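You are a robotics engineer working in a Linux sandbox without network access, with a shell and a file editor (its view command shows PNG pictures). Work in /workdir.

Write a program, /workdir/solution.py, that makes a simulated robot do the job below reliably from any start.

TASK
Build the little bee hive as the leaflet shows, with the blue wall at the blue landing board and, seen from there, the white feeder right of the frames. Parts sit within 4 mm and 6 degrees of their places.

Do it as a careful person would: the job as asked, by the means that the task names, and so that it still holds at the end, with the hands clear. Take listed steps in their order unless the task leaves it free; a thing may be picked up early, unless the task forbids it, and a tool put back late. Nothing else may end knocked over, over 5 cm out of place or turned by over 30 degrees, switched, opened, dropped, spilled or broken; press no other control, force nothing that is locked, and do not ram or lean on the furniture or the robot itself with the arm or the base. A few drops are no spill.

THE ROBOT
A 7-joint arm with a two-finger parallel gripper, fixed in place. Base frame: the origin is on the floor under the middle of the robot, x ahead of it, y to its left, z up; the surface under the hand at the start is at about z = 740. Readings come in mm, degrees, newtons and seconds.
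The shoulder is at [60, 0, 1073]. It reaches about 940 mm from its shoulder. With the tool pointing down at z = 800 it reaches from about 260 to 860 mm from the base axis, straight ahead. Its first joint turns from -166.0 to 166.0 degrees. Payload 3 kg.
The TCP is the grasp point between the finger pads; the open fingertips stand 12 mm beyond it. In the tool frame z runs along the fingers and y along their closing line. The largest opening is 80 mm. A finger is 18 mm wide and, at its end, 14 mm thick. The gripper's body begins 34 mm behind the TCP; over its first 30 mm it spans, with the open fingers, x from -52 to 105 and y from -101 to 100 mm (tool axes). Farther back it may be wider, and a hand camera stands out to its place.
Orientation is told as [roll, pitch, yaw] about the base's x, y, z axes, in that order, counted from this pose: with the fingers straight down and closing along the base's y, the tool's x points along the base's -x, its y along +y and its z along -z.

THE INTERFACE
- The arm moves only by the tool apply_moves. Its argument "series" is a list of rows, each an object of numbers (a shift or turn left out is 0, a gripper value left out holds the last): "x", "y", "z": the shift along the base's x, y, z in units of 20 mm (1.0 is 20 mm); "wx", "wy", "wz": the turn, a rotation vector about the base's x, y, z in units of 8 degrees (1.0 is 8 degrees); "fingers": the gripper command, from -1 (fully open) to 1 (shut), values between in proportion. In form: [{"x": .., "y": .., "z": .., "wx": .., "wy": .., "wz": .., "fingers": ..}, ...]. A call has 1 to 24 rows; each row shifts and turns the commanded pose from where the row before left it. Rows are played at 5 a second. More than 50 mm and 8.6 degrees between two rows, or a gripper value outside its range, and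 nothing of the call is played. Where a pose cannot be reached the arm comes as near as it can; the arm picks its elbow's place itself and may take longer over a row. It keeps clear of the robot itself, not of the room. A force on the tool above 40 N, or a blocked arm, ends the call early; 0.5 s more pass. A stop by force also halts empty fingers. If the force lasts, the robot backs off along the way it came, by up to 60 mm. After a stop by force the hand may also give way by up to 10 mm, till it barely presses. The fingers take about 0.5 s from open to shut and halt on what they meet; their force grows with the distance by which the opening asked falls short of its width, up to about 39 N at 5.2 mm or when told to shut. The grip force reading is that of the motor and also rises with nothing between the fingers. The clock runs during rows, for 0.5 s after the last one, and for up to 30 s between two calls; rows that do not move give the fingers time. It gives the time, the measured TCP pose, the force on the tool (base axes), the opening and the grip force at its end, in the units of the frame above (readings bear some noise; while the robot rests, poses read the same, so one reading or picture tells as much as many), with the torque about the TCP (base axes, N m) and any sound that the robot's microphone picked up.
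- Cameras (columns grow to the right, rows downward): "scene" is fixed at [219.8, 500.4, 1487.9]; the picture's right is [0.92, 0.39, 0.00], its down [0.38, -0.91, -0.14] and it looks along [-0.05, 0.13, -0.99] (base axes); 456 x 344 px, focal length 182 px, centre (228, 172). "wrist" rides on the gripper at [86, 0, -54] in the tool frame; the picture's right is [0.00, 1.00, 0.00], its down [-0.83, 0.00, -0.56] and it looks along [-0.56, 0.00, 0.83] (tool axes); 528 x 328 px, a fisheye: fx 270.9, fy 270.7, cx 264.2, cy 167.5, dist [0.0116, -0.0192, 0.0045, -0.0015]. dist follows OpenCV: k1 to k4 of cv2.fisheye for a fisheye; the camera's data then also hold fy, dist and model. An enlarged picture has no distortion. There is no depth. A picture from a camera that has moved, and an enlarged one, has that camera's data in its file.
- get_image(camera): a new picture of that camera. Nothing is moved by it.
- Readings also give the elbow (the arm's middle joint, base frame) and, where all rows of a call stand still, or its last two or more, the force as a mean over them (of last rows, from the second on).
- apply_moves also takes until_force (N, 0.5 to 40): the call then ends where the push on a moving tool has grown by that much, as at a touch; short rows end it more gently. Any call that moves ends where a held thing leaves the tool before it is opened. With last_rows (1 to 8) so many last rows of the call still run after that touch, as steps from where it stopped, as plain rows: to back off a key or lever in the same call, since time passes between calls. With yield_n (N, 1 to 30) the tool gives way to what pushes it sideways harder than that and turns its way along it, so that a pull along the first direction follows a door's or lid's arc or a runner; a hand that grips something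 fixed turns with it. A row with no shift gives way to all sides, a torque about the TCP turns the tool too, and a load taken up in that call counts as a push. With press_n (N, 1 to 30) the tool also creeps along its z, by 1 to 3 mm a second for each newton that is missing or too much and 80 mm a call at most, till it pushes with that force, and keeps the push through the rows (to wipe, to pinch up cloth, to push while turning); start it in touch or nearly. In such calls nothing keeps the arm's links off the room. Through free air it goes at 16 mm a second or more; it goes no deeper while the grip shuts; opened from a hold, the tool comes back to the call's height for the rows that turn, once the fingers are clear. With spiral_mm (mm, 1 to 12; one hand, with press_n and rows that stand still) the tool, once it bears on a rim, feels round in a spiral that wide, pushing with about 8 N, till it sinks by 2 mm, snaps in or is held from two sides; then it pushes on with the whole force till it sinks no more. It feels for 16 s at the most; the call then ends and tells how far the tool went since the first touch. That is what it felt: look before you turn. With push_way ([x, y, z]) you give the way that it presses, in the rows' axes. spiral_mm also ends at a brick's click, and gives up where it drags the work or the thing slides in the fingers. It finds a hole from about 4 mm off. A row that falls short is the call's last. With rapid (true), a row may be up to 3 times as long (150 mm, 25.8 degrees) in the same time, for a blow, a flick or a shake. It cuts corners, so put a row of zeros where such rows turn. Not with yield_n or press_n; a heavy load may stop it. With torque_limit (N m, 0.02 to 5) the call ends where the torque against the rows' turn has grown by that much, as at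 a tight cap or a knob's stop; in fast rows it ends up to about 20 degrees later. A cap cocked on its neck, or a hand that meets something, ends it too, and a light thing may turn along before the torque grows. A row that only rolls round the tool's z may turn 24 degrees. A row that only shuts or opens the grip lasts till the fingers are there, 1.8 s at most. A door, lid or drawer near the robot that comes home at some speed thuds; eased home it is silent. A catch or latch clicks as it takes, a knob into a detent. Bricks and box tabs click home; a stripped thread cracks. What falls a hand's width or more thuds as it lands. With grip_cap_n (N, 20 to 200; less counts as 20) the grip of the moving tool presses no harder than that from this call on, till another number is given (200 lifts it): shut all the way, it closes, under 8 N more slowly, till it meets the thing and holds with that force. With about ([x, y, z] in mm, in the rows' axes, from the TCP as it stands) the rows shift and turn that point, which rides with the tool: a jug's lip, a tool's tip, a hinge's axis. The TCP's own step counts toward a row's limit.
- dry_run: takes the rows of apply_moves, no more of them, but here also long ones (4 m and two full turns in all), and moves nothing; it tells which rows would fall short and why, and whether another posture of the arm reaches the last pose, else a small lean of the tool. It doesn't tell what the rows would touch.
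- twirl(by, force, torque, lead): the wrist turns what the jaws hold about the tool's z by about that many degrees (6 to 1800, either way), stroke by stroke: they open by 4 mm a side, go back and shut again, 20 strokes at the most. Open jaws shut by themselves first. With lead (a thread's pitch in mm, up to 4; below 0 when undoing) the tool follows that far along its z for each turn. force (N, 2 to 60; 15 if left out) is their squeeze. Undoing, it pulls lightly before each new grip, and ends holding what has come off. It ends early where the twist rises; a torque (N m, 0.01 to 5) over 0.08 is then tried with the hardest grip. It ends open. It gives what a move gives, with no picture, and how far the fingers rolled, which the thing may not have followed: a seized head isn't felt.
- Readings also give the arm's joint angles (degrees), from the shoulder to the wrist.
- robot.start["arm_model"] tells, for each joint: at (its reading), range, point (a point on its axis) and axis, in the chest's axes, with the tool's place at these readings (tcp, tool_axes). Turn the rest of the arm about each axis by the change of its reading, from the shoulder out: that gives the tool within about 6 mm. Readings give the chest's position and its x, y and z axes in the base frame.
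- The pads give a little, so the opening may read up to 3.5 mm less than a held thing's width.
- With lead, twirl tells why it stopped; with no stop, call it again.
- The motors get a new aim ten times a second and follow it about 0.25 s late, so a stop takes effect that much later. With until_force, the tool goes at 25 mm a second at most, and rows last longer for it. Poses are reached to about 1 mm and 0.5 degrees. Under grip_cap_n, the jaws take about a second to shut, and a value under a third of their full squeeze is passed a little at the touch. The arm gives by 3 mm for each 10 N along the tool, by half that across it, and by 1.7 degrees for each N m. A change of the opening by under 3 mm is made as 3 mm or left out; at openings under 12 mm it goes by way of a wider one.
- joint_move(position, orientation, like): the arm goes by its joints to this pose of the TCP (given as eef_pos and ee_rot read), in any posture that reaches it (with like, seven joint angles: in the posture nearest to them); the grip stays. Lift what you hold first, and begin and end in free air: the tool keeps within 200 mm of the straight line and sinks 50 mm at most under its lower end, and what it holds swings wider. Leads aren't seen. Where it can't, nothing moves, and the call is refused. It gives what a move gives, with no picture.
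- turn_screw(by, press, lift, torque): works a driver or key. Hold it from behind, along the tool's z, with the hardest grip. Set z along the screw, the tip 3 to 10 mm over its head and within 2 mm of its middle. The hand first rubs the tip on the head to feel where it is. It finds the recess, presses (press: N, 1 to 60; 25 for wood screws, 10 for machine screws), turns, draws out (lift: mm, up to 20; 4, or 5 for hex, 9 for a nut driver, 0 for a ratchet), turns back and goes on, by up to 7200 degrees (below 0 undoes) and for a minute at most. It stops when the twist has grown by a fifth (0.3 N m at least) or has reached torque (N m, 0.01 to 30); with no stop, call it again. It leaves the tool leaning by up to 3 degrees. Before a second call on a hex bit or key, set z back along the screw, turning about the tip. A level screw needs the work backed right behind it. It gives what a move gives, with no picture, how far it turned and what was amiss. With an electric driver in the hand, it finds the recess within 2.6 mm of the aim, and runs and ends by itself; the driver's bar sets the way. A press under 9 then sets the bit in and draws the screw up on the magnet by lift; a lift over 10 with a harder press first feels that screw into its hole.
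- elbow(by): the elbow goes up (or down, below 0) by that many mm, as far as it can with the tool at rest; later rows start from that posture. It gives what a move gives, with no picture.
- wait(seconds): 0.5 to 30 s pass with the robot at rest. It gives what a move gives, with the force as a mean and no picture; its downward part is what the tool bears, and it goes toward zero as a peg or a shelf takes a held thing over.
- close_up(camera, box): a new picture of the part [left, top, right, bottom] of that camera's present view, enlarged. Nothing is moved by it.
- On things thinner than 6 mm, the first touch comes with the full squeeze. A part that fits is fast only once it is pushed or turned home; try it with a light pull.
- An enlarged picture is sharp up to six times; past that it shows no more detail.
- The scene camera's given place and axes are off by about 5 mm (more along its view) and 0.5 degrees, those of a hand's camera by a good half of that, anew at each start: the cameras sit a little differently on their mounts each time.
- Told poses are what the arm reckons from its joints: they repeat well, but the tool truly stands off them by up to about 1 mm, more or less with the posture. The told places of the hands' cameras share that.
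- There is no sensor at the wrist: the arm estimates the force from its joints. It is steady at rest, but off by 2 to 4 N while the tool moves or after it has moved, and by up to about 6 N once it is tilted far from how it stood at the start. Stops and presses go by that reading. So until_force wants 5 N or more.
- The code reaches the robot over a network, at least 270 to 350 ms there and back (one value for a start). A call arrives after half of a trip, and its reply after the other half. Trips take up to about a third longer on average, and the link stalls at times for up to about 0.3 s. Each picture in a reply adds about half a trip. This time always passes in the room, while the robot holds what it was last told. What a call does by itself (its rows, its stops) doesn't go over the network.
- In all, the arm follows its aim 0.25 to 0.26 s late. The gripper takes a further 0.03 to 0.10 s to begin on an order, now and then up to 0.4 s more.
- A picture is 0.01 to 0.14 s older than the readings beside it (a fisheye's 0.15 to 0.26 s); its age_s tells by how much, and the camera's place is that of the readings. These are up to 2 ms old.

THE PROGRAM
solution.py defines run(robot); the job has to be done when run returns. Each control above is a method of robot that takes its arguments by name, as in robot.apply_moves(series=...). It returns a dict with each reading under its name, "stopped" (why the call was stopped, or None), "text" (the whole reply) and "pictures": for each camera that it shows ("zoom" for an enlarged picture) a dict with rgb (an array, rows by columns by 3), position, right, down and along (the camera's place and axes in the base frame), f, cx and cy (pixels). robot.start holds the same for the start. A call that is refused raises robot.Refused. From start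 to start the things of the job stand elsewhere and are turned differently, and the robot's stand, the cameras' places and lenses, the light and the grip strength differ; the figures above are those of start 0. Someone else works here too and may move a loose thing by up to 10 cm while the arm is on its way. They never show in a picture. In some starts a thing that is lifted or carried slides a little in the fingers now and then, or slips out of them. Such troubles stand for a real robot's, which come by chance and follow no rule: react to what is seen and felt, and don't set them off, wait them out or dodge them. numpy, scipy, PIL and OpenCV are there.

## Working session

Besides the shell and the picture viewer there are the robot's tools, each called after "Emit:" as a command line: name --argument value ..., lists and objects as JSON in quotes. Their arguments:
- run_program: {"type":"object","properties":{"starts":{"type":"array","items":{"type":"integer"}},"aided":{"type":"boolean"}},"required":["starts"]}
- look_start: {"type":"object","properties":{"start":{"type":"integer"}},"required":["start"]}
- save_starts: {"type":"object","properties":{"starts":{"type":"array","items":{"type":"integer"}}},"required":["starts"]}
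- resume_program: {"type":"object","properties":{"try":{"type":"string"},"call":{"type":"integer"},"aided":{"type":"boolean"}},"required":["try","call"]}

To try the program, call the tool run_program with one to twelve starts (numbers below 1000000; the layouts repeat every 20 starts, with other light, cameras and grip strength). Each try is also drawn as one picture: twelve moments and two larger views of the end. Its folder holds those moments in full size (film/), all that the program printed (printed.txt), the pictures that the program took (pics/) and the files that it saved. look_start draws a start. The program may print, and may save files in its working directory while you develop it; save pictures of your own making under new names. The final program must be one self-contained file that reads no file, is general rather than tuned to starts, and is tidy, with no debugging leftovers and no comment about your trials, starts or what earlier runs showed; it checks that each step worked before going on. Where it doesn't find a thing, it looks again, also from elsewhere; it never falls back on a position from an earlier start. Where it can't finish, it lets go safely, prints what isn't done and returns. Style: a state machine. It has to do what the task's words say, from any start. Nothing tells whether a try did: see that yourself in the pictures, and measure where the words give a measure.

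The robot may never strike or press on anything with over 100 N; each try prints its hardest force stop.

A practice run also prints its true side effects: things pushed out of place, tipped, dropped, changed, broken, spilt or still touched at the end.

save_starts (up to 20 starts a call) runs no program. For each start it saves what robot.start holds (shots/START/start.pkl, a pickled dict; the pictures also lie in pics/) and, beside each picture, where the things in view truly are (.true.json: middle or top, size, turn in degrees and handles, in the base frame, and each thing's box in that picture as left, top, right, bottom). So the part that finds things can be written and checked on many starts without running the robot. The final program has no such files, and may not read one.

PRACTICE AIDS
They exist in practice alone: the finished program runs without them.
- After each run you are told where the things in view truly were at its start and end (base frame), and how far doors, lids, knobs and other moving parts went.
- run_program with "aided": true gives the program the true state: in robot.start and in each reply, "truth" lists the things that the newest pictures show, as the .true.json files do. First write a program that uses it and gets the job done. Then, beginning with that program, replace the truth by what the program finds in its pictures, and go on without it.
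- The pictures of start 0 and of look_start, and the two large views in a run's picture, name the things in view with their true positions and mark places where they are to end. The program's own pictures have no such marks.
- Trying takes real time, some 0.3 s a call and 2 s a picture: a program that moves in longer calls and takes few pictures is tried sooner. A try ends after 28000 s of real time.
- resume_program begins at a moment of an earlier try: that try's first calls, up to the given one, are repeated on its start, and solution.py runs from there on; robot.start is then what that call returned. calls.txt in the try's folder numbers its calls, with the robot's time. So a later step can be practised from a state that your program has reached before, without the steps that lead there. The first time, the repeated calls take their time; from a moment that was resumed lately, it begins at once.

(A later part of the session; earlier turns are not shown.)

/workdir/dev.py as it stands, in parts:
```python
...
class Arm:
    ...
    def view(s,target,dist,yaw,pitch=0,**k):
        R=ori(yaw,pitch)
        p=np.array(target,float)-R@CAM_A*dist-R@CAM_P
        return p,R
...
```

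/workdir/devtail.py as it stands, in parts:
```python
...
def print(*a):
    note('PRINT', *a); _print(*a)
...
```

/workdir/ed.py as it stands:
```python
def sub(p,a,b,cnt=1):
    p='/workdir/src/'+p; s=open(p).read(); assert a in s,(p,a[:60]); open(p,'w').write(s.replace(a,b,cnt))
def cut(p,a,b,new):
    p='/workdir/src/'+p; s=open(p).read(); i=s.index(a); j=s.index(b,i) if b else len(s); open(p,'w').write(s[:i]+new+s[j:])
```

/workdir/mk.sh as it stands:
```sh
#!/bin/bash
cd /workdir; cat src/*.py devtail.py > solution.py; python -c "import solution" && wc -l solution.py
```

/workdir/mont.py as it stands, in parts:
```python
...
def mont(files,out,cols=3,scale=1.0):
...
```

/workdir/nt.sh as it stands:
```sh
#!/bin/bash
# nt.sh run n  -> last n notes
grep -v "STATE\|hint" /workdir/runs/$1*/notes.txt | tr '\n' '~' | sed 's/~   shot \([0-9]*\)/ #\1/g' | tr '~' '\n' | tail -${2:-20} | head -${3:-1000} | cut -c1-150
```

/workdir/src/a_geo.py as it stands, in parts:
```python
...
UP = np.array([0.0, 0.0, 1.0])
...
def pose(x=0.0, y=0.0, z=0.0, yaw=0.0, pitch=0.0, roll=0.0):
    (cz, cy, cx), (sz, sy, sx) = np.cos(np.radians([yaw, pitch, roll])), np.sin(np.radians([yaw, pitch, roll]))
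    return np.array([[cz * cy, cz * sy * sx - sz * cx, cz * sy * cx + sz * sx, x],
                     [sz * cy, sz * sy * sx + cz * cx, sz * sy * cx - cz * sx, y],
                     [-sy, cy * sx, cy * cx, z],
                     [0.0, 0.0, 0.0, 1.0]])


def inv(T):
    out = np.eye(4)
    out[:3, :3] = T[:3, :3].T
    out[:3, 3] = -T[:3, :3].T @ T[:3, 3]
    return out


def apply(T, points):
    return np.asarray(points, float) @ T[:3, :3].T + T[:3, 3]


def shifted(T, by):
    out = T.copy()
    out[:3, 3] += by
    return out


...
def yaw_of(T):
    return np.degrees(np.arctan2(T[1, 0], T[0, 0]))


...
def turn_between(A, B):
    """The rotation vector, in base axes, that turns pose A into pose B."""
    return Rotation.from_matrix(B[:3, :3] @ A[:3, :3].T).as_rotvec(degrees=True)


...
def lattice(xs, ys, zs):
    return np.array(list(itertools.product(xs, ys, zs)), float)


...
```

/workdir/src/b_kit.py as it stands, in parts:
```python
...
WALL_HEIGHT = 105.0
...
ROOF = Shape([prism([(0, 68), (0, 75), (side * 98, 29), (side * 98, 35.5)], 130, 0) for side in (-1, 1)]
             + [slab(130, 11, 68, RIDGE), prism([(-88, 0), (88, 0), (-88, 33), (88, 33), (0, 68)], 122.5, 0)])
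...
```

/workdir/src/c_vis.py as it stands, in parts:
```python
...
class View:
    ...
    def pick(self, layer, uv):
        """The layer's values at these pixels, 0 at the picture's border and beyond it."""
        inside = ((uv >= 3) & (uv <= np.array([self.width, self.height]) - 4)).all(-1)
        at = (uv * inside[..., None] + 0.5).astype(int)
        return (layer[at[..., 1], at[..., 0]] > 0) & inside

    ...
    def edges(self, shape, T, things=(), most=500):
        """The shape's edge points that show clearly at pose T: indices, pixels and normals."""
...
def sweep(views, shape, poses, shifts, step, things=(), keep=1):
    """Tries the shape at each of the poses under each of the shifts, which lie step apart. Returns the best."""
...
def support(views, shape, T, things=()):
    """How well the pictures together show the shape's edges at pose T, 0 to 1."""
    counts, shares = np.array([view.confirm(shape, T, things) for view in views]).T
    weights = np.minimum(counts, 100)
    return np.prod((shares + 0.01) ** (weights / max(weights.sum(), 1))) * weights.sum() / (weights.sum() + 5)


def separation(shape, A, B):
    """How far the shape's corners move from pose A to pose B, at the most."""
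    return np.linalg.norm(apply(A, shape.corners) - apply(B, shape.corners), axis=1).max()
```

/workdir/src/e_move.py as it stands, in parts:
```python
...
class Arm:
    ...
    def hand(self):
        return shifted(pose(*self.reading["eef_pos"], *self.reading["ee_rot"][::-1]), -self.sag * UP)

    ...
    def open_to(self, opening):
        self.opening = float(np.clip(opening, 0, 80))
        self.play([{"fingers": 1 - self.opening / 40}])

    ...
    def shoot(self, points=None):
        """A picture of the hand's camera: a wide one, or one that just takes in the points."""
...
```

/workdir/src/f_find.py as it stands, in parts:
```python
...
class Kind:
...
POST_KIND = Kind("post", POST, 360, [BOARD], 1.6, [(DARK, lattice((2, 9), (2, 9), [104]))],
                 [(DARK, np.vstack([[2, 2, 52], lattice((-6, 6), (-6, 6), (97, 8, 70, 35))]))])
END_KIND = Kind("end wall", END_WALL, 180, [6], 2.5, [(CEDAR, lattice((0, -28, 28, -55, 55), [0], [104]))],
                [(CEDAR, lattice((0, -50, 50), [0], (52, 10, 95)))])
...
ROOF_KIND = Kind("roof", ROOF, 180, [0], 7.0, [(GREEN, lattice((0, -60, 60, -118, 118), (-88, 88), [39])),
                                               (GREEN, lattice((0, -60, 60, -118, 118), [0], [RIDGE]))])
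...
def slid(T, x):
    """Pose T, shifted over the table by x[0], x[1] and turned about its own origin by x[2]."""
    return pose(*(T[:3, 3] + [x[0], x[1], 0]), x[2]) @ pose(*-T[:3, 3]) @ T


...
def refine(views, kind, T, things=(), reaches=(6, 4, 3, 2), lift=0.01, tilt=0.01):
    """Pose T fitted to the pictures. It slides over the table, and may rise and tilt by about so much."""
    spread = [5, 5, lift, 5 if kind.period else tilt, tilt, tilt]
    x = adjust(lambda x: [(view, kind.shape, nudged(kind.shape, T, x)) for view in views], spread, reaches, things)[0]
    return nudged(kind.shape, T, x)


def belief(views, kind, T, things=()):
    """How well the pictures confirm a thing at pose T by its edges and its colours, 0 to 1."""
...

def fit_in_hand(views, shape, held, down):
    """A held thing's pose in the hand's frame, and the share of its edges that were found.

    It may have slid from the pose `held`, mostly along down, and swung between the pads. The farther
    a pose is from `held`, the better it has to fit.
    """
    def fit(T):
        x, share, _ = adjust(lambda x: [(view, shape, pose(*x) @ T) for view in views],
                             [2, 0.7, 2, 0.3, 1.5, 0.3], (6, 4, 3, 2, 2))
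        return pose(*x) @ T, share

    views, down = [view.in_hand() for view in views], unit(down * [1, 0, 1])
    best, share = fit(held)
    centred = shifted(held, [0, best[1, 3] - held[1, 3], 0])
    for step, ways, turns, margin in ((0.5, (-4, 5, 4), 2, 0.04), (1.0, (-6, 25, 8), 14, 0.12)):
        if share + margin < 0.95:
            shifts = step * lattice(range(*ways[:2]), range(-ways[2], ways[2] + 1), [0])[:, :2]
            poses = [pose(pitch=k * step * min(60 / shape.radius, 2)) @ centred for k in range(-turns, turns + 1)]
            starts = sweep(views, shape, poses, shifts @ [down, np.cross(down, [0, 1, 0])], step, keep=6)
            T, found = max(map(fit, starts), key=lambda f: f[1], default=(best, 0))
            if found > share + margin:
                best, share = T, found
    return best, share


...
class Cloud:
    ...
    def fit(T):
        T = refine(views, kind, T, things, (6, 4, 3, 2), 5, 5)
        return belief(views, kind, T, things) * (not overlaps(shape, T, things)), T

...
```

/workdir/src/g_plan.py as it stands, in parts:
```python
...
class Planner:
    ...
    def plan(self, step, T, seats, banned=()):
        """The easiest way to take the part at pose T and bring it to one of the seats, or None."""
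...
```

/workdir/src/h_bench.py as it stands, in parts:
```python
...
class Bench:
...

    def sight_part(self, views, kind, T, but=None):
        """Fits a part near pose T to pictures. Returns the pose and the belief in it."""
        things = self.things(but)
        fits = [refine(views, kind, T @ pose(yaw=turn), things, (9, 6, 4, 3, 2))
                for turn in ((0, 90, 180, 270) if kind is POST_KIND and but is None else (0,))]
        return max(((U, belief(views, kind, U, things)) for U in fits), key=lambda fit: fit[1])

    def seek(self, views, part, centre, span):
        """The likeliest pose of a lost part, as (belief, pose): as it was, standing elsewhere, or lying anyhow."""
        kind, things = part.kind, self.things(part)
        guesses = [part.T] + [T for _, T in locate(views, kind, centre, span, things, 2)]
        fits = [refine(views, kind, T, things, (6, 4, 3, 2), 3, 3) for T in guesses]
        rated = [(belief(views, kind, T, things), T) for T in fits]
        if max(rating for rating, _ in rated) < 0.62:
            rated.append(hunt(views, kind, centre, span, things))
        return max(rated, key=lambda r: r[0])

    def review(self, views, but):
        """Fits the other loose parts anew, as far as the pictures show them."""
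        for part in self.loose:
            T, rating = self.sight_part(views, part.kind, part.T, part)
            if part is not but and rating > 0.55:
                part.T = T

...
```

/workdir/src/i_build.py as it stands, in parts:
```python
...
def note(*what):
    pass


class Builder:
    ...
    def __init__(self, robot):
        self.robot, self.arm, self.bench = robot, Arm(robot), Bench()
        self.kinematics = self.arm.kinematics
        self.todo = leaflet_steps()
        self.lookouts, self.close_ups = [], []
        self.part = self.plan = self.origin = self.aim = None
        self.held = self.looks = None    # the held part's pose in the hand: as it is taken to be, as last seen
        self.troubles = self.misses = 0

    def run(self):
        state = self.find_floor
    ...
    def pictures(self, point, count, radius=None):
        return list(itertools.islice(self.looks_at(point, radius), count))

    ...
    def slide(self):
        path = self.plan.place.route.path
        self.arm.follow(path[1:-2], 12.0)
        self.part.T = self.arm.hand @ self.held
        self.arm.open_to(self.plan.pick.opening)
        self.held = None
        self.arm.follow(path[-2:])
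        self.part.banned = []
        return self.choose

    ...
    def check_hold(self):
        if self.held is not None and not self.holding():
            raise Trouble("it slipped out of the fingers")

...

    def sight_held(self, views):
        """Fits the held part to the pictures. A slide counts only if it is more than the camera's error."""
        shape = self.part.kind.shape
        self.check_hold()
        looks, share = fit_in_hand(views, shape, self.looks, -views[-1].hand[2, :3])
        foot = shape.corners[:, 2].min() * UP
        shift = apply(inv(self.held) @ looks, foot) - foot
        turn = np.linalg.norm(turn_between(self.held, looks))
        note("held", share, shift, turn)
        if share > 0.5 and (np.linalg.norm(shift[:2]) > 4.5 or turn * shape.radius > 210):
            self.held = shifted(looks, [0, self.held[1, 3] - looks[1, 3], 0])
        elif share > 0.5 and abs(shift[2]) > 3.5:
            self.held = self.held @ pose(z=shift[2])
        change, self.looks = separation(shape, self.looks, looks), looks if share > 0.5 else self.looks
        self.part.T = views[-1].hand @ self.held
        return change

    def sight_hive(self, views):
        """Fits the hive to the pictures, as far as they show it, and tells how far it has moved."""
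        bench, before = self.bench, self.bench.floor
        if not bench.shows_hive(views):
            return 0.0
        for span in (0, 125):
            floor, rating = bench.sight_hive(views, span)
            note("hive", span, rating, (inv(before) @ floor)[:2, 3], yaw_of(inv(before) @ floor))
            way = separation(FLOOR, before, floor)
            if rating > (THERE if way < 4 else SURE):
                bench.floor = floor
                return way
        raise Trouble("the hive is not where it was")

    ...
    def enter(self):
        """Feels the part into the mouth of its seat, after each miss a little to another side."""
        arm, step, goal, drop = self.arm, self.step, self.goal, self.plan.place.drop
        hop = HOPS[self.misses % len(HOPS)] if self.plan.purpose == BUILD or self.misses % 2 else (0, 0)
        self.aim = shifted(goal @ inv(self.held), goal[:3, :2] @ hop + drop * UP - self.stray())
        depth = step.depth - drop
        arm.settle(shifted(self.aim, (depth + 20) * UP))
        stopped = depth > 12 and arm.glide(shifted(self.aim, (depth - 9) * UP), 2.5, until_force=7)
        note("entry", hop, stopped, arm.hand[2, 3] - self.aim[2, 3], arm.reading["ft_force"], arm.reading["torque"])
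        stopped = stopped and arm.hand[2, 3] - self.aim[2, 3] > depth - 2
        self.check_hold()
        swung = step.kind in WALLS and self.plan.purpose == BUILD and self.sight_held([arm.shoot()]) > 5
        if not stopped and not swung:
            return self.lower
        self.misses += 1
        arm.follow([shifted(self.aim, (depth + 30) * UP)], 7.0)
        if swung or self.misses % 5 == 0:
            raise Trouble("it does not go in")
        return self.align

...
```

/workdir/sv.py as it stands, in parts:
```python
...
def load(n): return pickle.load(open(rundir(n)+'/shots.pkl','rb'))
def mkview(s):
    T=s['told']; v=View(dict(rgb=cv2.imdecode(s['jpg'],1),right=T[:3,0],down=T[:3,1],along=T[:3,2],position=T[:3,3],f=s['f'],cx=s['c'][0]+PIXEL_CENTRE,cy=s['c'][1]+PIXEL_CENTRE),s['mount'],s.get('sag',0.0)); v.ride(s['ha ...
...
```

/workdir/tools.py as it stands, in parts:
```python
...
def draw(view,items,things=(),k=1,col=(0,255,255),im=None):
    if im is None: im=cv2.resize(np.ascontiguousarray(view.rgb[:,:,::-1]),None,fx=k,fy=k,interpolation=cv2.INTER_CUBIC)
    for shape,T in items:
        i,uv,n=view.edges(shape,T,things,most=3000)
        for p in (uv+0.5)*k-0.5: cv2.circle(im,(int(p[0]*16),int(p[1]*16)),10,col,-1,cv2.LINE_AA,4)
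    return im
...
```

```bash
cd /workdir && cat > e1.py <<'EOF'
from ed import *
sub('f_find.py','def fit_in_hand(views, shape, held, down):','def fit_in_hand(views, shape, held, down, search=True):')
sub('f_find.py','''    It may have slid from the pose `held`, mostly along down, and swung between the pads. The farther
    a pose is from `held`, the better it has to fit.''','''    It may have slid from the pose `held`, mostly along down, and swung between the pads. In the search
    for that, the farther a pose is from `held`, the better it has to fit.''')
sub('f_find.py','if share + margin < 0.95:','if search and share + margin < 0.95:')
cut('i_build.py','    def sight_held(','    def sight_hive','''    def sight_held(self, views):
        """Fits the held part to the pictures, and tells whether it has moved in the fingers since the last look.

        A slide is made up for if it is more than the camera's error. An end wall shows too little to tell its slide.
        """
        shape, plain = self.part.kind.shape, self.part.kind is not END_KIND
        self.check_hold()
        looks, share = fit_in_hand(views, shape, self.looks, -views[-1].hand[2, :3], search=plain)
        moved = share < self.share - 0.18 or (plain and separation(shape, self.looks, looks) > 5)
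        foot = shape.corners[:, 2].min() * UP
        shift = apply(inv(self.held) @ looks, foot) - foot
        turn = np.linalg.norm(turn_between(self.held, looks))
        note("held", share, shift, turn, moved)
        self.share = share
        if plain and share > 0.5:
            self.looks = looks
            if np.linalg.norm(shift[:2]) > 3.2 or turn * shape.radius > 210:
                self.held = shifted(looks, [0, self.held[1, 3] - looks[1, 3], 0])
            elif abs(shift[2]) > 3.5:
                self.held = self.held @ pose(z=shift[2])
        self.part.T = views[-1].hand @ self.held
        return moved

''')
sub('i_build.py','self.sight_held([arm.shoot()]) > 5','self.sight_held([arm.shoot()])')
sub('i_build.py','''        self.troubles = self.misses = 0

''','''        self.share = 0.0                 # how well that last look fitted
        self.troubles = self.misses = 0

''')
cut('h_bench.py','    def sight_part(','    def seek(','''    def sight_part(self, views, kind, T, but=None):
        """Fits a part near pose T to pictures. Returns the pose and the belief in it."""
        def best(starts):
            fits = [refine(views, kind, start, things, (9, 6, 4, 3, 2)) for start in starts]
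            return max(((U, belief(views, kind, U, things)) for U in fits), key=lambda fit: fit[1], default=(T, 0))

        things = self.things(but)
        near = best(T @ pose(yaw=turn) for turn in ((0, 90, 180, 270) if kind is POST_KIND and but is None else (0,)))
        if near[1] > 0.72:
            return near
        ticks = np.arange(-15, 16, 1.5)
        poses = [slid(T, [0, 0, turn * 90 / kind.shape.radius]) for turn in range(-4, 5)]
        far = best(sweep(views, kind.shape, poses, lattice(ticks, ticks, [0]), 1.5, things, keep=4))
        return far if far[1] > near[1] + 0.1 else near

''')
sub('h_bench.py','''        return max(rated, key=lambda r: r[0])
''','''        rating, T = max(rated, key=lambda r: r[0])
        if kind is END_KIND and T[2, 2] < 0:
            T = T @ pose(z=WALL_HEIGHT, roll=180)
        return rating, T
''')
sub('h_bench.py','''            T, rating = self.sight_part(views, part.kind, part.T, part)
            if part is not but and rating > 0.55:
                part.T = T''','''            if part is not but and any(len(view.edges(part.kind.shape, part.T)[0]) > 30 for view in views):
                T, rating = self.sight_part(views, part.kind, part.T, part)
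                if rating > 0.55:
                    part.T = T''')
EOF
python e1.py && ./mk.sh && grep -n "rated.append(hunt" -B3 -A3 src/h_bench.py
```

```text
1935 solution.py
84-        fits = [refine(views, kind, T, things, (6, 4, 3, 2), 3, 3) for T in guesses]
85-        rated = [(belief(views, kind, T, things), T) for T in fits]
86-        if max(rating for rating, _ in rated) < 0.62:
87:            rated.append(hunt(views, kind, centre, span, things))
88-        rating, T = max(rated, key=lambda r: r[0])
89-        if kind is END_KIND and T[2, 2] < 0:
90-            T = T @ pose(z=WALL_HEIGHT, roll=180)
```

Emit:
run_program --starts '[45,46,47,48]'

```text
start 45: the program ran to its end; ended at 1264 s after 709 calls; force stops 0; side effects: none; picture: runs/019_start45/film.png
truly, at the start (base frame, mm): hive floor board middle [354.0, 455.0, 752.0], turned -2.0 degrees; corner post middle [260.0, 643.0, 807.0], turned 0.0 degrees; corner post middle [320.0, 643.0, 807.0], turned 90.0 degrees; corner post middle [380.0, 643.0, 807.0], turned 0.0 degrees; corner post middle [440.0, 643.0, 807.0], turned 90.0 degrees; end wall middle [70.0, 334.0, 798.0], turned 0.0 degrees; end wall middle [70.0, 380.0, 798.0], turned 0.0 degrees; notched wall middle [70.0, 426.0, 798.0], turned 0.0 degrees; entrance wall middle [70.0, 472.0, 798.0], turned 0.0 degrees; comb frame middle [-34.0, 603.0, 796.0], turned 0.0 degrees; comb frame middle [13.0, 603.0, 796.0], turned 0.0 degrees; comb frame middle [60.0, 603.0, 796.0], turned 0.0 degrees; comb frame middle [107.0, 603.0, 796.0], turned 0.0 degrees; syrup feeder middle [214.0, 689.0, 784.0], turned -180.0 degrees; entrance block middle [282.0, 314.0, 752.0], turned -3.0 degrees; crown board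 middle [670.0, 395.0, 751.0], turned -1.0 degrees
truly, at the end (base frame, mm): hive floor board middle [354.0, 454.0, 752.0], turned -1.0 degrees; corner post middle [453.0, 401.0, 807.0], turned -92.0 degrees; corner post middle [253.0, 406.0, 807.0], turned 179.0 degrees; entrance wall middle [352.0, 403.0, 816.0], turned 179.0 degrees; entrance block middle [352.0, 398.0, 776.0], turned -1.0 degrees; hive roof middle [355.0, 469.0, 903.0], turned -2.0 degrees
notched wall: the arm was stopped: stopped in row 4: the held thing left the tool; the commanded pose is now the measured one
frame: the arm was stopped: stopped in row 4: the held thing left the tool; the commanded pose is now the measured one
The hive is built.
t=1263 cpu=169 shots=159

start 46: the program ran to its end; ended at 1137 s after 647 calls; force stops 0; side effects: none; picture: runs/019_start46/film.png
truly, at the start (base frame, mm): hive floor board middle [475.0, 446.0, 752.0], turned -49.0 degrees; corner post middle [532.0, 589.0, 807.0], turned -45.0 degrees; corner post middle [575.0, 547.0, 807.0], turned 45.0 degrees; corner post middle [617.0, 504.0, 807.0], turned -45.0 degrees; corner post middle [660.0, 462.0, 807.0], turned 45.0 degrees; end wall middle [180.0, 505.0, 798.0], turned -45.0 degrees; end wall middle [212.0, 537.0, 798.0], turned -45.0 degrees; notched wall middle [245.0, 570.0, 798.0], turned -45.0 degrees; entrance wall middle [277.0, 602.0, 798.0], turned -45.0 degrees; comb frame middle [296.0, 769.0, 796.0], turned -45.0 degrees; comb frame middle [330.0, 735.0, 796.0], turned -45.0 degrees; comb frame middle [363.0, 702.0, 796.0], turned -45.0 degrees; comb frame middle [396.0, 669.0, 796.0], turned -45.0 degrees; syrup feeder middle [429.0, 636.0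, 798.0], turned -45.0 degrees; entrance block middle [277.0, 418.0, 752.0], turned 32.0 degrees; crown board middle [648.0, 102.0, 751.0], turned -46.0 degrees
truly, at the end (base frame, mm): hive floor board middle [475.0, 445.0, 752.0], turned -49.0 degrees; corner post middle [502.0, 336.0, 807.0], turned -139.0 degrees; corner post middle [371.0, 488.0, 807.0], turned 131.0 degrees; entrance wall middle [436.0, 413.0, 816.0], turned -49.0 degrees; entrance block middle [431.0, 409.0, 776.0], turned -49.0 degrees; hive roof middle [487.0, 455.0, 903.0], turned 131.0 degrees
The hive is built.
t=1136 cpu=103 shots=134

start 47: the program ran to its end; ended at 1143 s after 630 calls; force stops 0; side effects: none; picture: runs/019_start47/film.png
truly, at the start (base frame, mm): hive floor board middle [558.0, 364.0, 752.0], turned -48.0 degrees; corner post middle [603.0, 519.0, 807.0], turned -45.0 degrees; corner post middle [645.0, 476.0, 807.0], turned 45.0 degrees; corner post middle [688.0, 434.0, 807.0], turned -45.0 degrees; corner post middle [730.0, 391.0, 807.0], turned 45.0 degrees; end wall middle [250.0, 434.0, 798.0], turned -45.0 degrees; end wall middle [283.0, 467.0, 798.0], turned -45.0 degrees; notched wall middle [315.0, 499.0, 798.0], turned -45.0 degrees; entrance wall middle [348.0, 532.0, 798.0], turned -45.0 degrees; comb frame middle [367.0, 698.0, 796.0], turned -45.0 degrees; comb frame middle [400.0, 665.0, 796.0], turned -45.0 degrees; comb frame middle [433.0, 632.0, 796.0], turned -45.0 degrees; comb frame middle [466.0, 598.0, 796.0], turned -45.0 degrees; syrup feeder middle [500.0, 565.0, 798.0], turned -45.0 degrees; entrance block middle [407.0, 261.0, 752.0], turned -106.0 degrees; crown board middle [771.0,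 27.0, 751.0], turned 110.0 degrees
truly, at the end (base frame, mm): hive floor board middle [558.0, 364.0, 752.0], turned -48.0 degrees; corner post middle [552.0, 493.0, 807.0], turned 42.0 degrees; corner post middle [587.0, 256.0, 808.0], turned -138.0 degrees; corner post middle [453.0, 405.0, 808.0], turned 132.0 degrees; end wall middle [503.0, 449.0, 816.0], turned -138.0 degrees; entrance wall middle [520.0, 331.0, 816.0], turned -48.0 degrees; entrance block middle [516.0, 328.0, 776.0], turned -48.0 degrees; hive roof middle [569.0, 375.0, 904.0], turned 132.0 degrees
The hive is built.
t=1143 cpu=121 shots=130

start 48: the program ran to its end; ended at 1357 s after 747 calls; force stops 0; side effects: none; picture: runs/019_start48/film.png
truly, at the start (base frame, mm): hive floor board middle [418.0, -354.0, 752.0], turned -93.0 degrees; corner post middle [593.0, -260.0, 807.0], turned -90.0 degrees; corner post middle [593.0, -320.0, 807.0], turned 0.0 degrees; corner post middle [593.0, -380.0, 807.0], turned -90.0 degrees; corner post middle [593.0, -440.0, 807.0], turned 0.0 degrees; end wall middle [284.0, -70.0, 798.0], turned -90.0 degrees; end wall middle [330.0, -70.0, 798.0], turned -90.0 degrees; notched wall middle [376.0, -70.0, 798.0], turned -90.0 degrees; entrance wall middle [422.0, -70.0, 798.0], turned -90.0 degrees; comb frame middle [553.0, 34.0, 796.0], turned -90.0 degrees; comb frame middle [553.0, -13.0, 796.0], turned -90.0 degrees; comb frame middle [553.0, -60.0, 796.0], turned -90.0 degrees; comb frame middle [553.0, -107.0, 796.0], turned -90.0 degrees; syrup feeder middle [553.0, -154.0, 798.0], turned -90.0 degrees; entrance block middle [294.0, -184.0, 752.0], turned -49.0 degrees; crown board middle [362.0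, -641.0, 751.0], turned 91.0 degrees
truly, at the end (base frame, mm): hive floor board middle [419.0, -353.0, 752.0], turned -93.0 degrees; corner post middle [364.0, -451.0, 807.0], turned 178.0 degrees; corner post middle [373.0, -251.0, 807.0], turned 87.0 degrees; entrance wall middle [369.0, -350.0, 816.0], turned 87.0 degrees; entrance block middle [363.0, -350.0, 776.0], turned -92.0 degrees; hive roof middle [433.0, -353.0, 903.0], turned -92.0 degrees
post: the arm was stopped: stopped in row 4: the held thing left the tool; the commanded pose is now the measured one
crown board: it has moved
roof: it has moved
roof: it has moved
roof: it has moved
roof: it has moved
The hive is built.
t=1357 cpu=183 shots=166
```

```bash
cd /workdir && ./nt.sh 019_start45 2000 | grep -B3 -A7 "left the tool" | cut -c1-140; echo ------; ./nt.sh 019_start48 2000 | grep -B3 -A7 "left the tool" | cut -c1-140; echo -----; ./nt.sh 019_start48 48
```

```text
384 there 0.77 [-0.46,-0.11,0.] 0.05 #56
386 there 0.8 [-0.12,-0.16,-0.] 0.1
396 gap False 8.8 [0.23,0.52] [0.2,1.1,3.5]
399 PRINT notched wall: the arm was stopped: stopped in row 4: the held thing left the tool; the commanded pose is now the measured one
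399 dropped from [69.45,425.35,838.61] rest [69.81,425.15,746.] #57 #58 #59 #60
416 seek 0.7 [71.63,424.57,747.3] -179.94 6.9
416 hive 0. 0.88 [-0.21,0.49] 0.29
416 plan notched wall build 2.18 0.01 [0.,0.,91.] 0. 0. #61
452 there 0.76 [0.48,0.22,-0.03] -0.06 #62
454 there 0.76 [1.1,0.08,-0.01] 0.09
464 gap False 8.4 [0.27,0.23] [-1.5,-0.8,0.7] #63
--
933 there 0.91 [0.74,-0.9,0.] -0.35 #117
936 there 0.79 [0.16,-0.01,-0.] 0.11
946 gap False 19.2 [0.46,0.28] [0.1,-0.6,2.4]
947 PRINT frame: the arm was stopped: stopped in row 4: the held thing left the tool; the commanded pose is now the measured one
947 dropped from [107.71,602.71,860.91] rest [107.46,602.8,841.4] #118 #119 #120 #121
963 seek 0.84 [108.28,601.77,841.4] 90.15 1.09
963 hive 0. 0.86 [0.13,0.87] 0.22
963 plan frame build 1. 0.01 [0.,0.,3.] 0. 0. #122
973 there 0.91 [0.19,0.4,-0.01] -0. #123
975 there 0.87 [-0.29,-0.73,0.01] 0.05
985 gap False 19.2 [0.89,0.51] [-0.2,0.8,0.1] #124
------
232 there 0.86 [0.6,-0.08,-0.] -0.52 #37
234 there 0.76 [0.42,-0.43,-0.] -0.93
244 gap False 26. [0.41,0.2] [-1.9,1.2,-1.4]
247 PRINT post: the arm was stopped: stopped in row 4: the held thing left the tool; the commanded pose is now the measured one
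247 dropped from [593.,-320.04,858.11] rest [593.2,-320.84,764.] #38 #39 #40 #41
261 seek 0.84 [593.71,-320.13,763.13] 0.62 0.34
261 hive 0. 0.93 [-0.08,0.01] -0.15
261 plan post build 0. 0. [0.,0.,92.] 0. 0. #42
274 there 0.86 [0.1,0.04,-0.] -0.06 #43
276 there 0.85 [0.66,-0.06,-0.] -0.22
286 gap False 26.2 [0.34,0.6] [-0.5,0.7,-0.1] #44
-----
1147 hive 0. 0.89 [0.39,0.32] -0.
1147 plan plug build 0. 0.02 [0.,0.,30.] 0. 0. #140
1158 there 0.8 [0.01,-0.48,-0.] -0. #141
1160 there 0.75 [0.45,0.15,0.] 0.
1166 gap False 30.4 [0.34,0.14] [-3.2,-0.3,0.7] #142
1174 held 0.91 [2.55,-0.66,-2.05] 0.93 False
1174 hive 0. 0.83 [0.48,0.3] 0.21 #143
1177 held 0.88 [1.89,-0.66,-1.73] 0.56 False
1177 hive 0. 0.76 [-0.04,-0.11] -0.03
1182 entry [0.,0.] False 6.3 [-1.3,-0.1,-0.7] [0.12,-0.15,0.08]
1183 slide None 4.6 [-1.8,0.1,0.1] [0.05,-0.17,0.06]
1185 seat True 0.4 [-1.5,1.6,1.2] [-0.1,-0.08,0.09] #144
1191 hive 0. 0.82 [0.42,-0.13] 0.08
1191 verify True 0.78 [0.92,0.48,-1.06] -0.
1191 plan roof slide 0.4 0.11 [85.,3.,89.5] 20. 0. #145
1201 there 0.86 [0.24,-0.55,-0.] 0.05 #146
1203 there 0.84 [-0.58,0.34,-0.] -0.12
1213 gap False 25.2 [1.6,1.03] [-1.9,2.1,3.6]
1221 plan roof build 0.74 0.14 [0.,0.,85.5] 15. 0. #147
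1231 there 0.51 [4.26,1.39,0.04] 0.38
1231 PRINT roof: it has moved
1235 plan roof build 0.71 0.14 [0.,0.,85.5] 15. 0. #148
1239 there 0.51 [-0.3,0.14,-0.] -0.03 #149
1241 there 0.49 [5.95,-0.07,0.05] -0.27
1241 PRINT roof: it has moved
1245 plan roof build 0.7 0.14 [0.,0.,85.5] 15. 0. #150
1249 there 0.49 [-5.43,-0.13,-0.05] 0.33
1249 PRINT roof: it has moved
1252 plan roof build 0.71 0.14 [0.,0.,85.5] 15. 0. #151
1257 there 0.48 [0.08,0.08,0.] -0.03 #152
1260 there 0.35 [7.68,0.02,0.07] -0.42
1260 PRINT roof: it has moved #153 #154 #155 #156
1281 seek 0.66 [552.11,-648.47,739.72] 73.82 0.35
1281 hive 0. 0.82 [-1.,-0.5] -0.16
1281 plan roof build 0.75 0.12 [0.,0.,85.5] 15. 0. #157
1293 there 0.64 [-0.77,0.13,-0.] -0.01 #158
1296 there 0.79 [0.65,-0.51,0.] 0.13
1305 gap False 21.9 [0.6,0.24] [-1.1,0.2,-0.7]
1311 leg [-60.72,1.68,13.51,112.34,-3.86,67.57,-36.3] #159
1320 held 0.86 [-1.12,0.41,-0.13] 0.29 False #160
1322 held 0.85 [-1.46,0.4,-0.12] 0.31 False
1329 entry [0.,0.] False 15.8 [-2.8,1.6,-3.5] [-0.18,-0.26,-0.04]
1331 slide None 4.2 [-3.7,0.2,-3.6] [-0.06,-0.34,-0.03]
1333 seat True -1.1 [-2.2,2.3,-4.7] [-0.22,-0.2,0.] #161
1339 verify False 0.84 [-1.4,-0.23,-1.12] 0.14 #162 #163 #164 #165
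1357 seek 0.64 [432.45,-352.66,857.81] -92.26 0.33
1357 hive 0. 0.86 [0.03,0.61] -0.14
1357 PRINT The hive is built.
```

View /workdir/runs/019_start48/film.png

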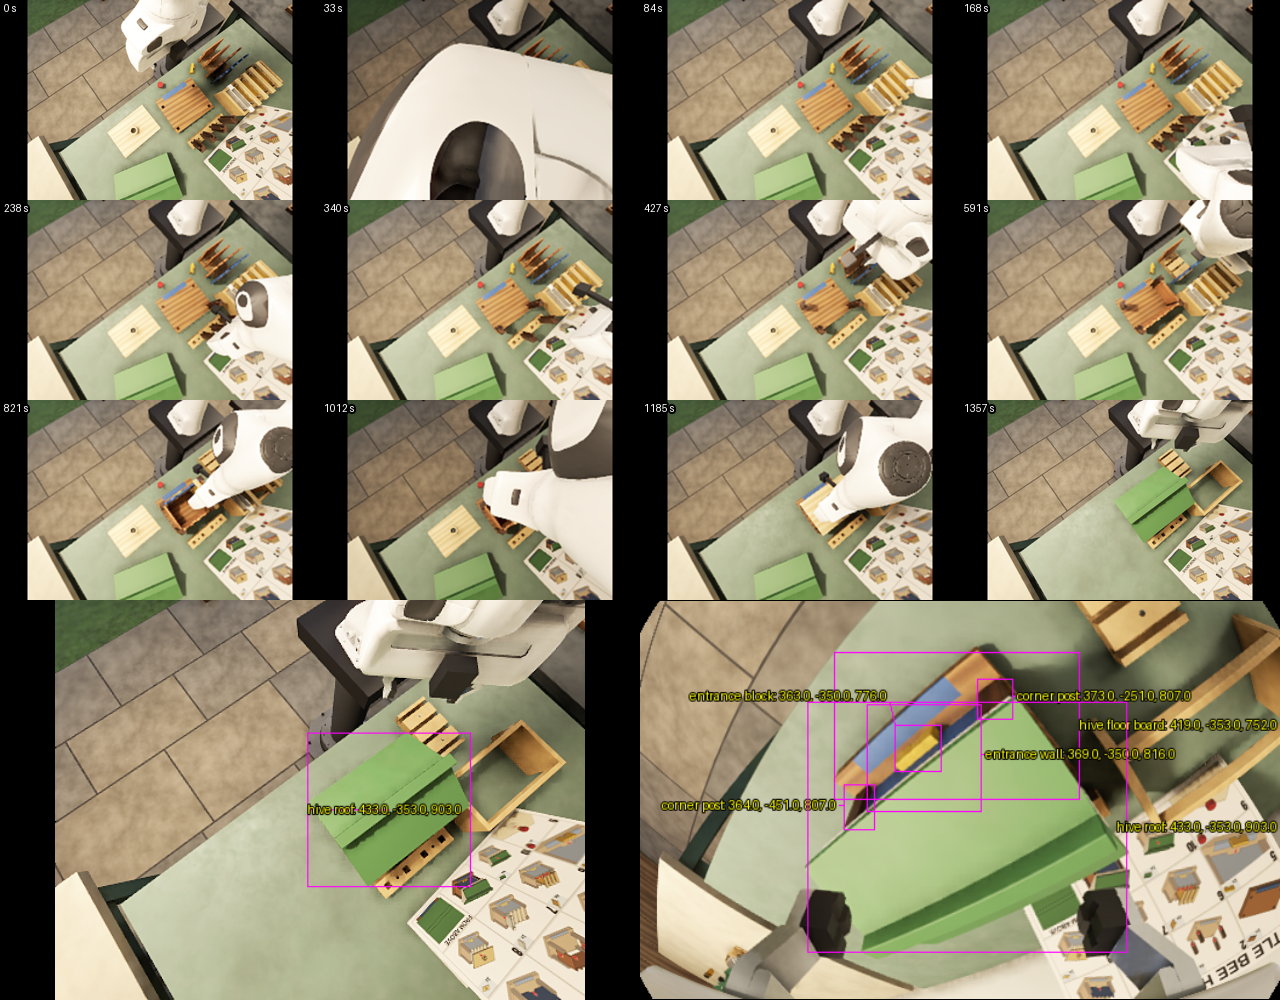

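```bash
cd /workdir && python sv.py 019_start48 "[147,150,152,157]" 2 0.9 && ./nt.sh 019_start48 2000 | grep -B2 -A5 "crown board: it has moved"
```

```text
1079 plan crown board build 0. 0. [0.,0.,21.5] 0. 0. #130
1086 there 0.85 [-3.27,-3.1,0.] 1.95
1086 PRINT crown board: it has moved
1088 plan crown board build 0. 0. [0.,0.,21.5] 0. 0. #131
1092 there 0.85 [0.11,0.21,0.] -0.01 #132
1094 there 0.88 [-0.18,-0.31,0.] -0.03
1104 gap False 41.5 [0.32,0.25] [-3.5,-0.8,-1.8] #133
1116 held 0.91 [0.14,-0.53,-0.43] 0.34 False #134
```

View /workdir/pics/m.png

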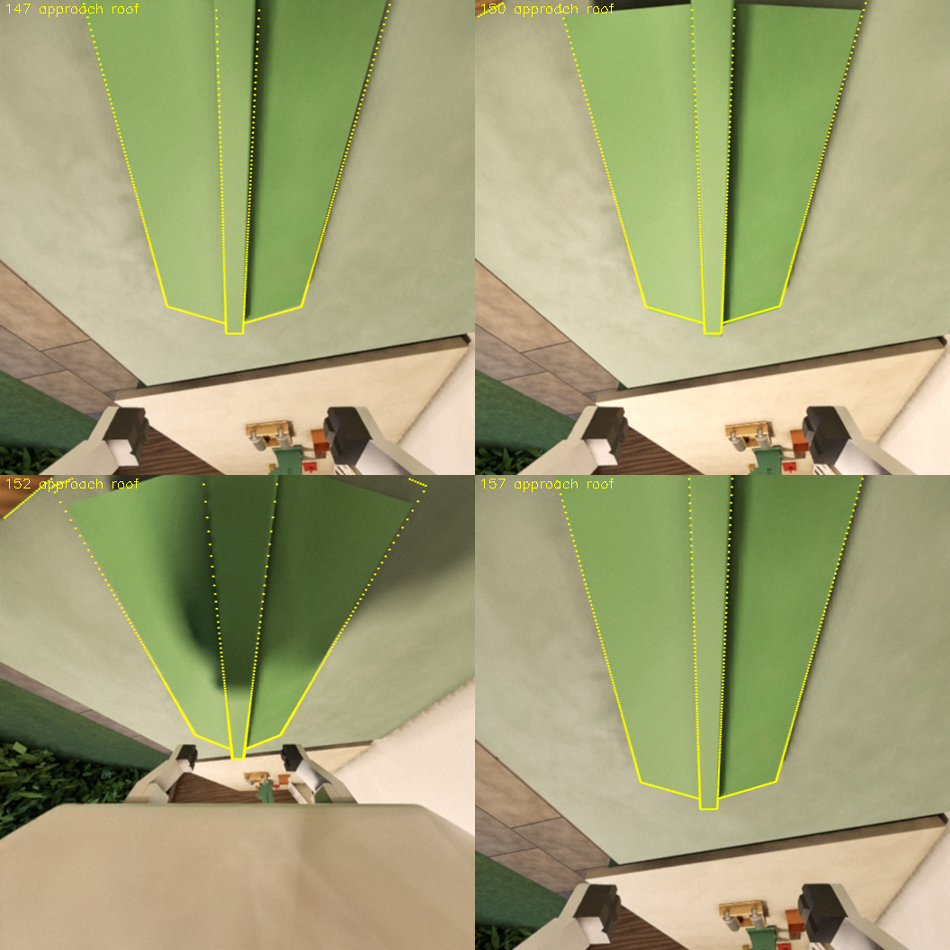

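```bash
cd /workdir && export OMP_NUM_THREADS=1 && cat > t40.py <<'EOF'
from sv import *
S=load('019_start48')
for i in range(145,160): print(i,S[i]['name'],S[i]['part'][:3,3],yaw_of(S[i]['part']).round(1))
T=S[158]['part']; T=refine([mkview(S[158])],ROOF_KIND,T); print(T[:3,3])
ims=[]
for i in (147,150,152,158):
    v=mkview(S[i]); print(i,belief([v],ROOF_KIND,T),belief([v],ROOF_KIND,S[i]['part']),support([v],ROOF,T))
    ims.append(draw(v,[(ROOF,T)],[(ROOF,T)]))
mont(ims,'pics/m.png',2,0.9)
EOF
python t40.py
```

```text
145 approach [ 597.96 -725.36  740.  ] 73.1
146 approach [ 598.56 -725.29  740.  ] 73.2
147 approach [ 552.77 -650.27  742.55] 73.3
148 approach [ 552.67 -645.79  742.55] 73.7
149 approach [ 552.45 -646.03  742.55] 73.7
150 approach [ 554.19 -640.35  742.55] 73.4
151 approach [ 552.77 -645.59  742.55] 73.7
152 approach [ 552.71 -645.49  742.55] 73.7
153 search [ 552.71 -645.49  742.55] 73.7
154 search [ 552.71 -645.49  742.55] 73.7
155 search [ 552.71 -645.49  742.55] 73.7
156 search [ 552.71 -645.49  742.55] 73.7
157 approach [ 552.11 -648.47  739.72] 73.8
158 approach [ 551.77 -649.17  739.72] 73.8
159 align [ 458.07 -524.86  965.41] 73.7
[ 552.45 -648.69  739.72]
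147 0.5385307756815274 0.3543223177181314 0.858527323550261
150 0.5588481665188755 0.32638257379606206 0.8151155577954868
152 0.6889488700405667 0.2169125532716301 0.7739680923008919
158 0.794930535548202 0.7528655559542816 0.8572780285323748
```

View /workdir/pics/m.png

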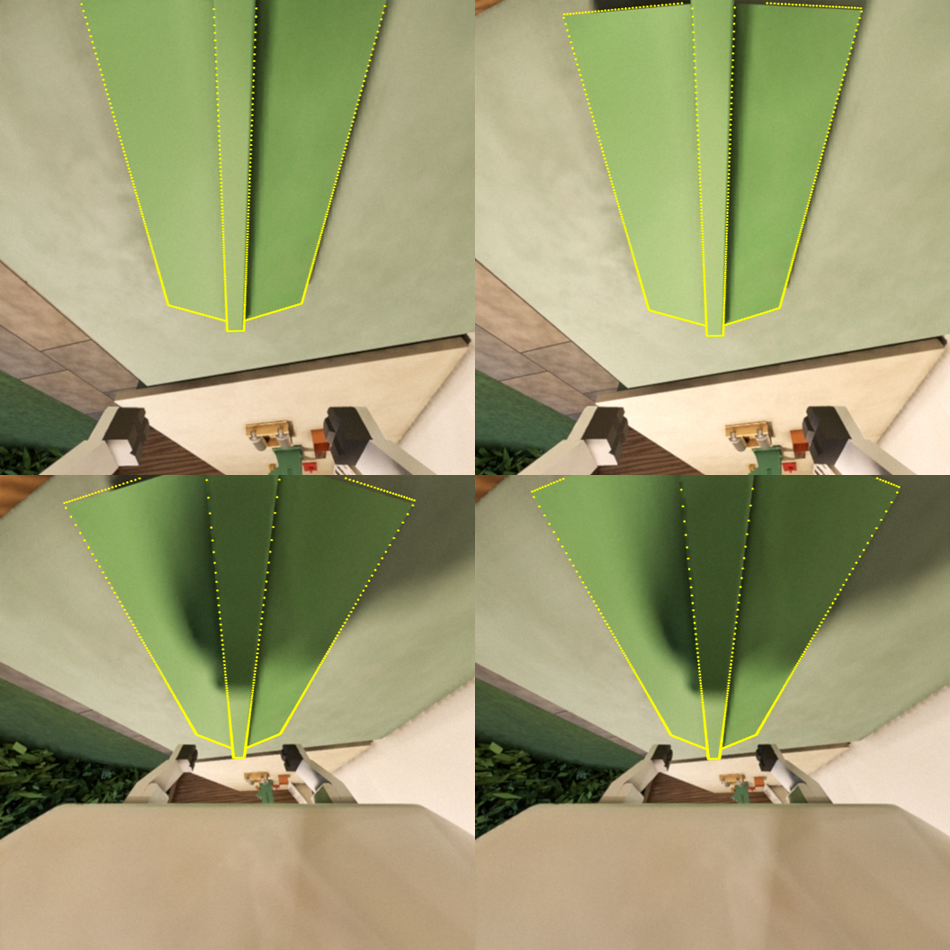

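```bash
cd /workdir && cat > e1.py <<'EOF'
from ed import *
sub('i_build.py','''        self.part.T = self.arm.hand @ self.held
        self.arm.open_to(self.plan.pick.opening)
        self.held = None''','''        T = self.arm.hand @ self.held
        self.part.T = slid(self.origin, [*(T - self.origin)[:2, 3], yaw_of(T @ inv(self.origin))])
        self.arm.open_to(self.plan.pick.opening)
        self.held = None''')
EOF
python e1.py && ./mk.sh
```

```text
1936 solution.py
```

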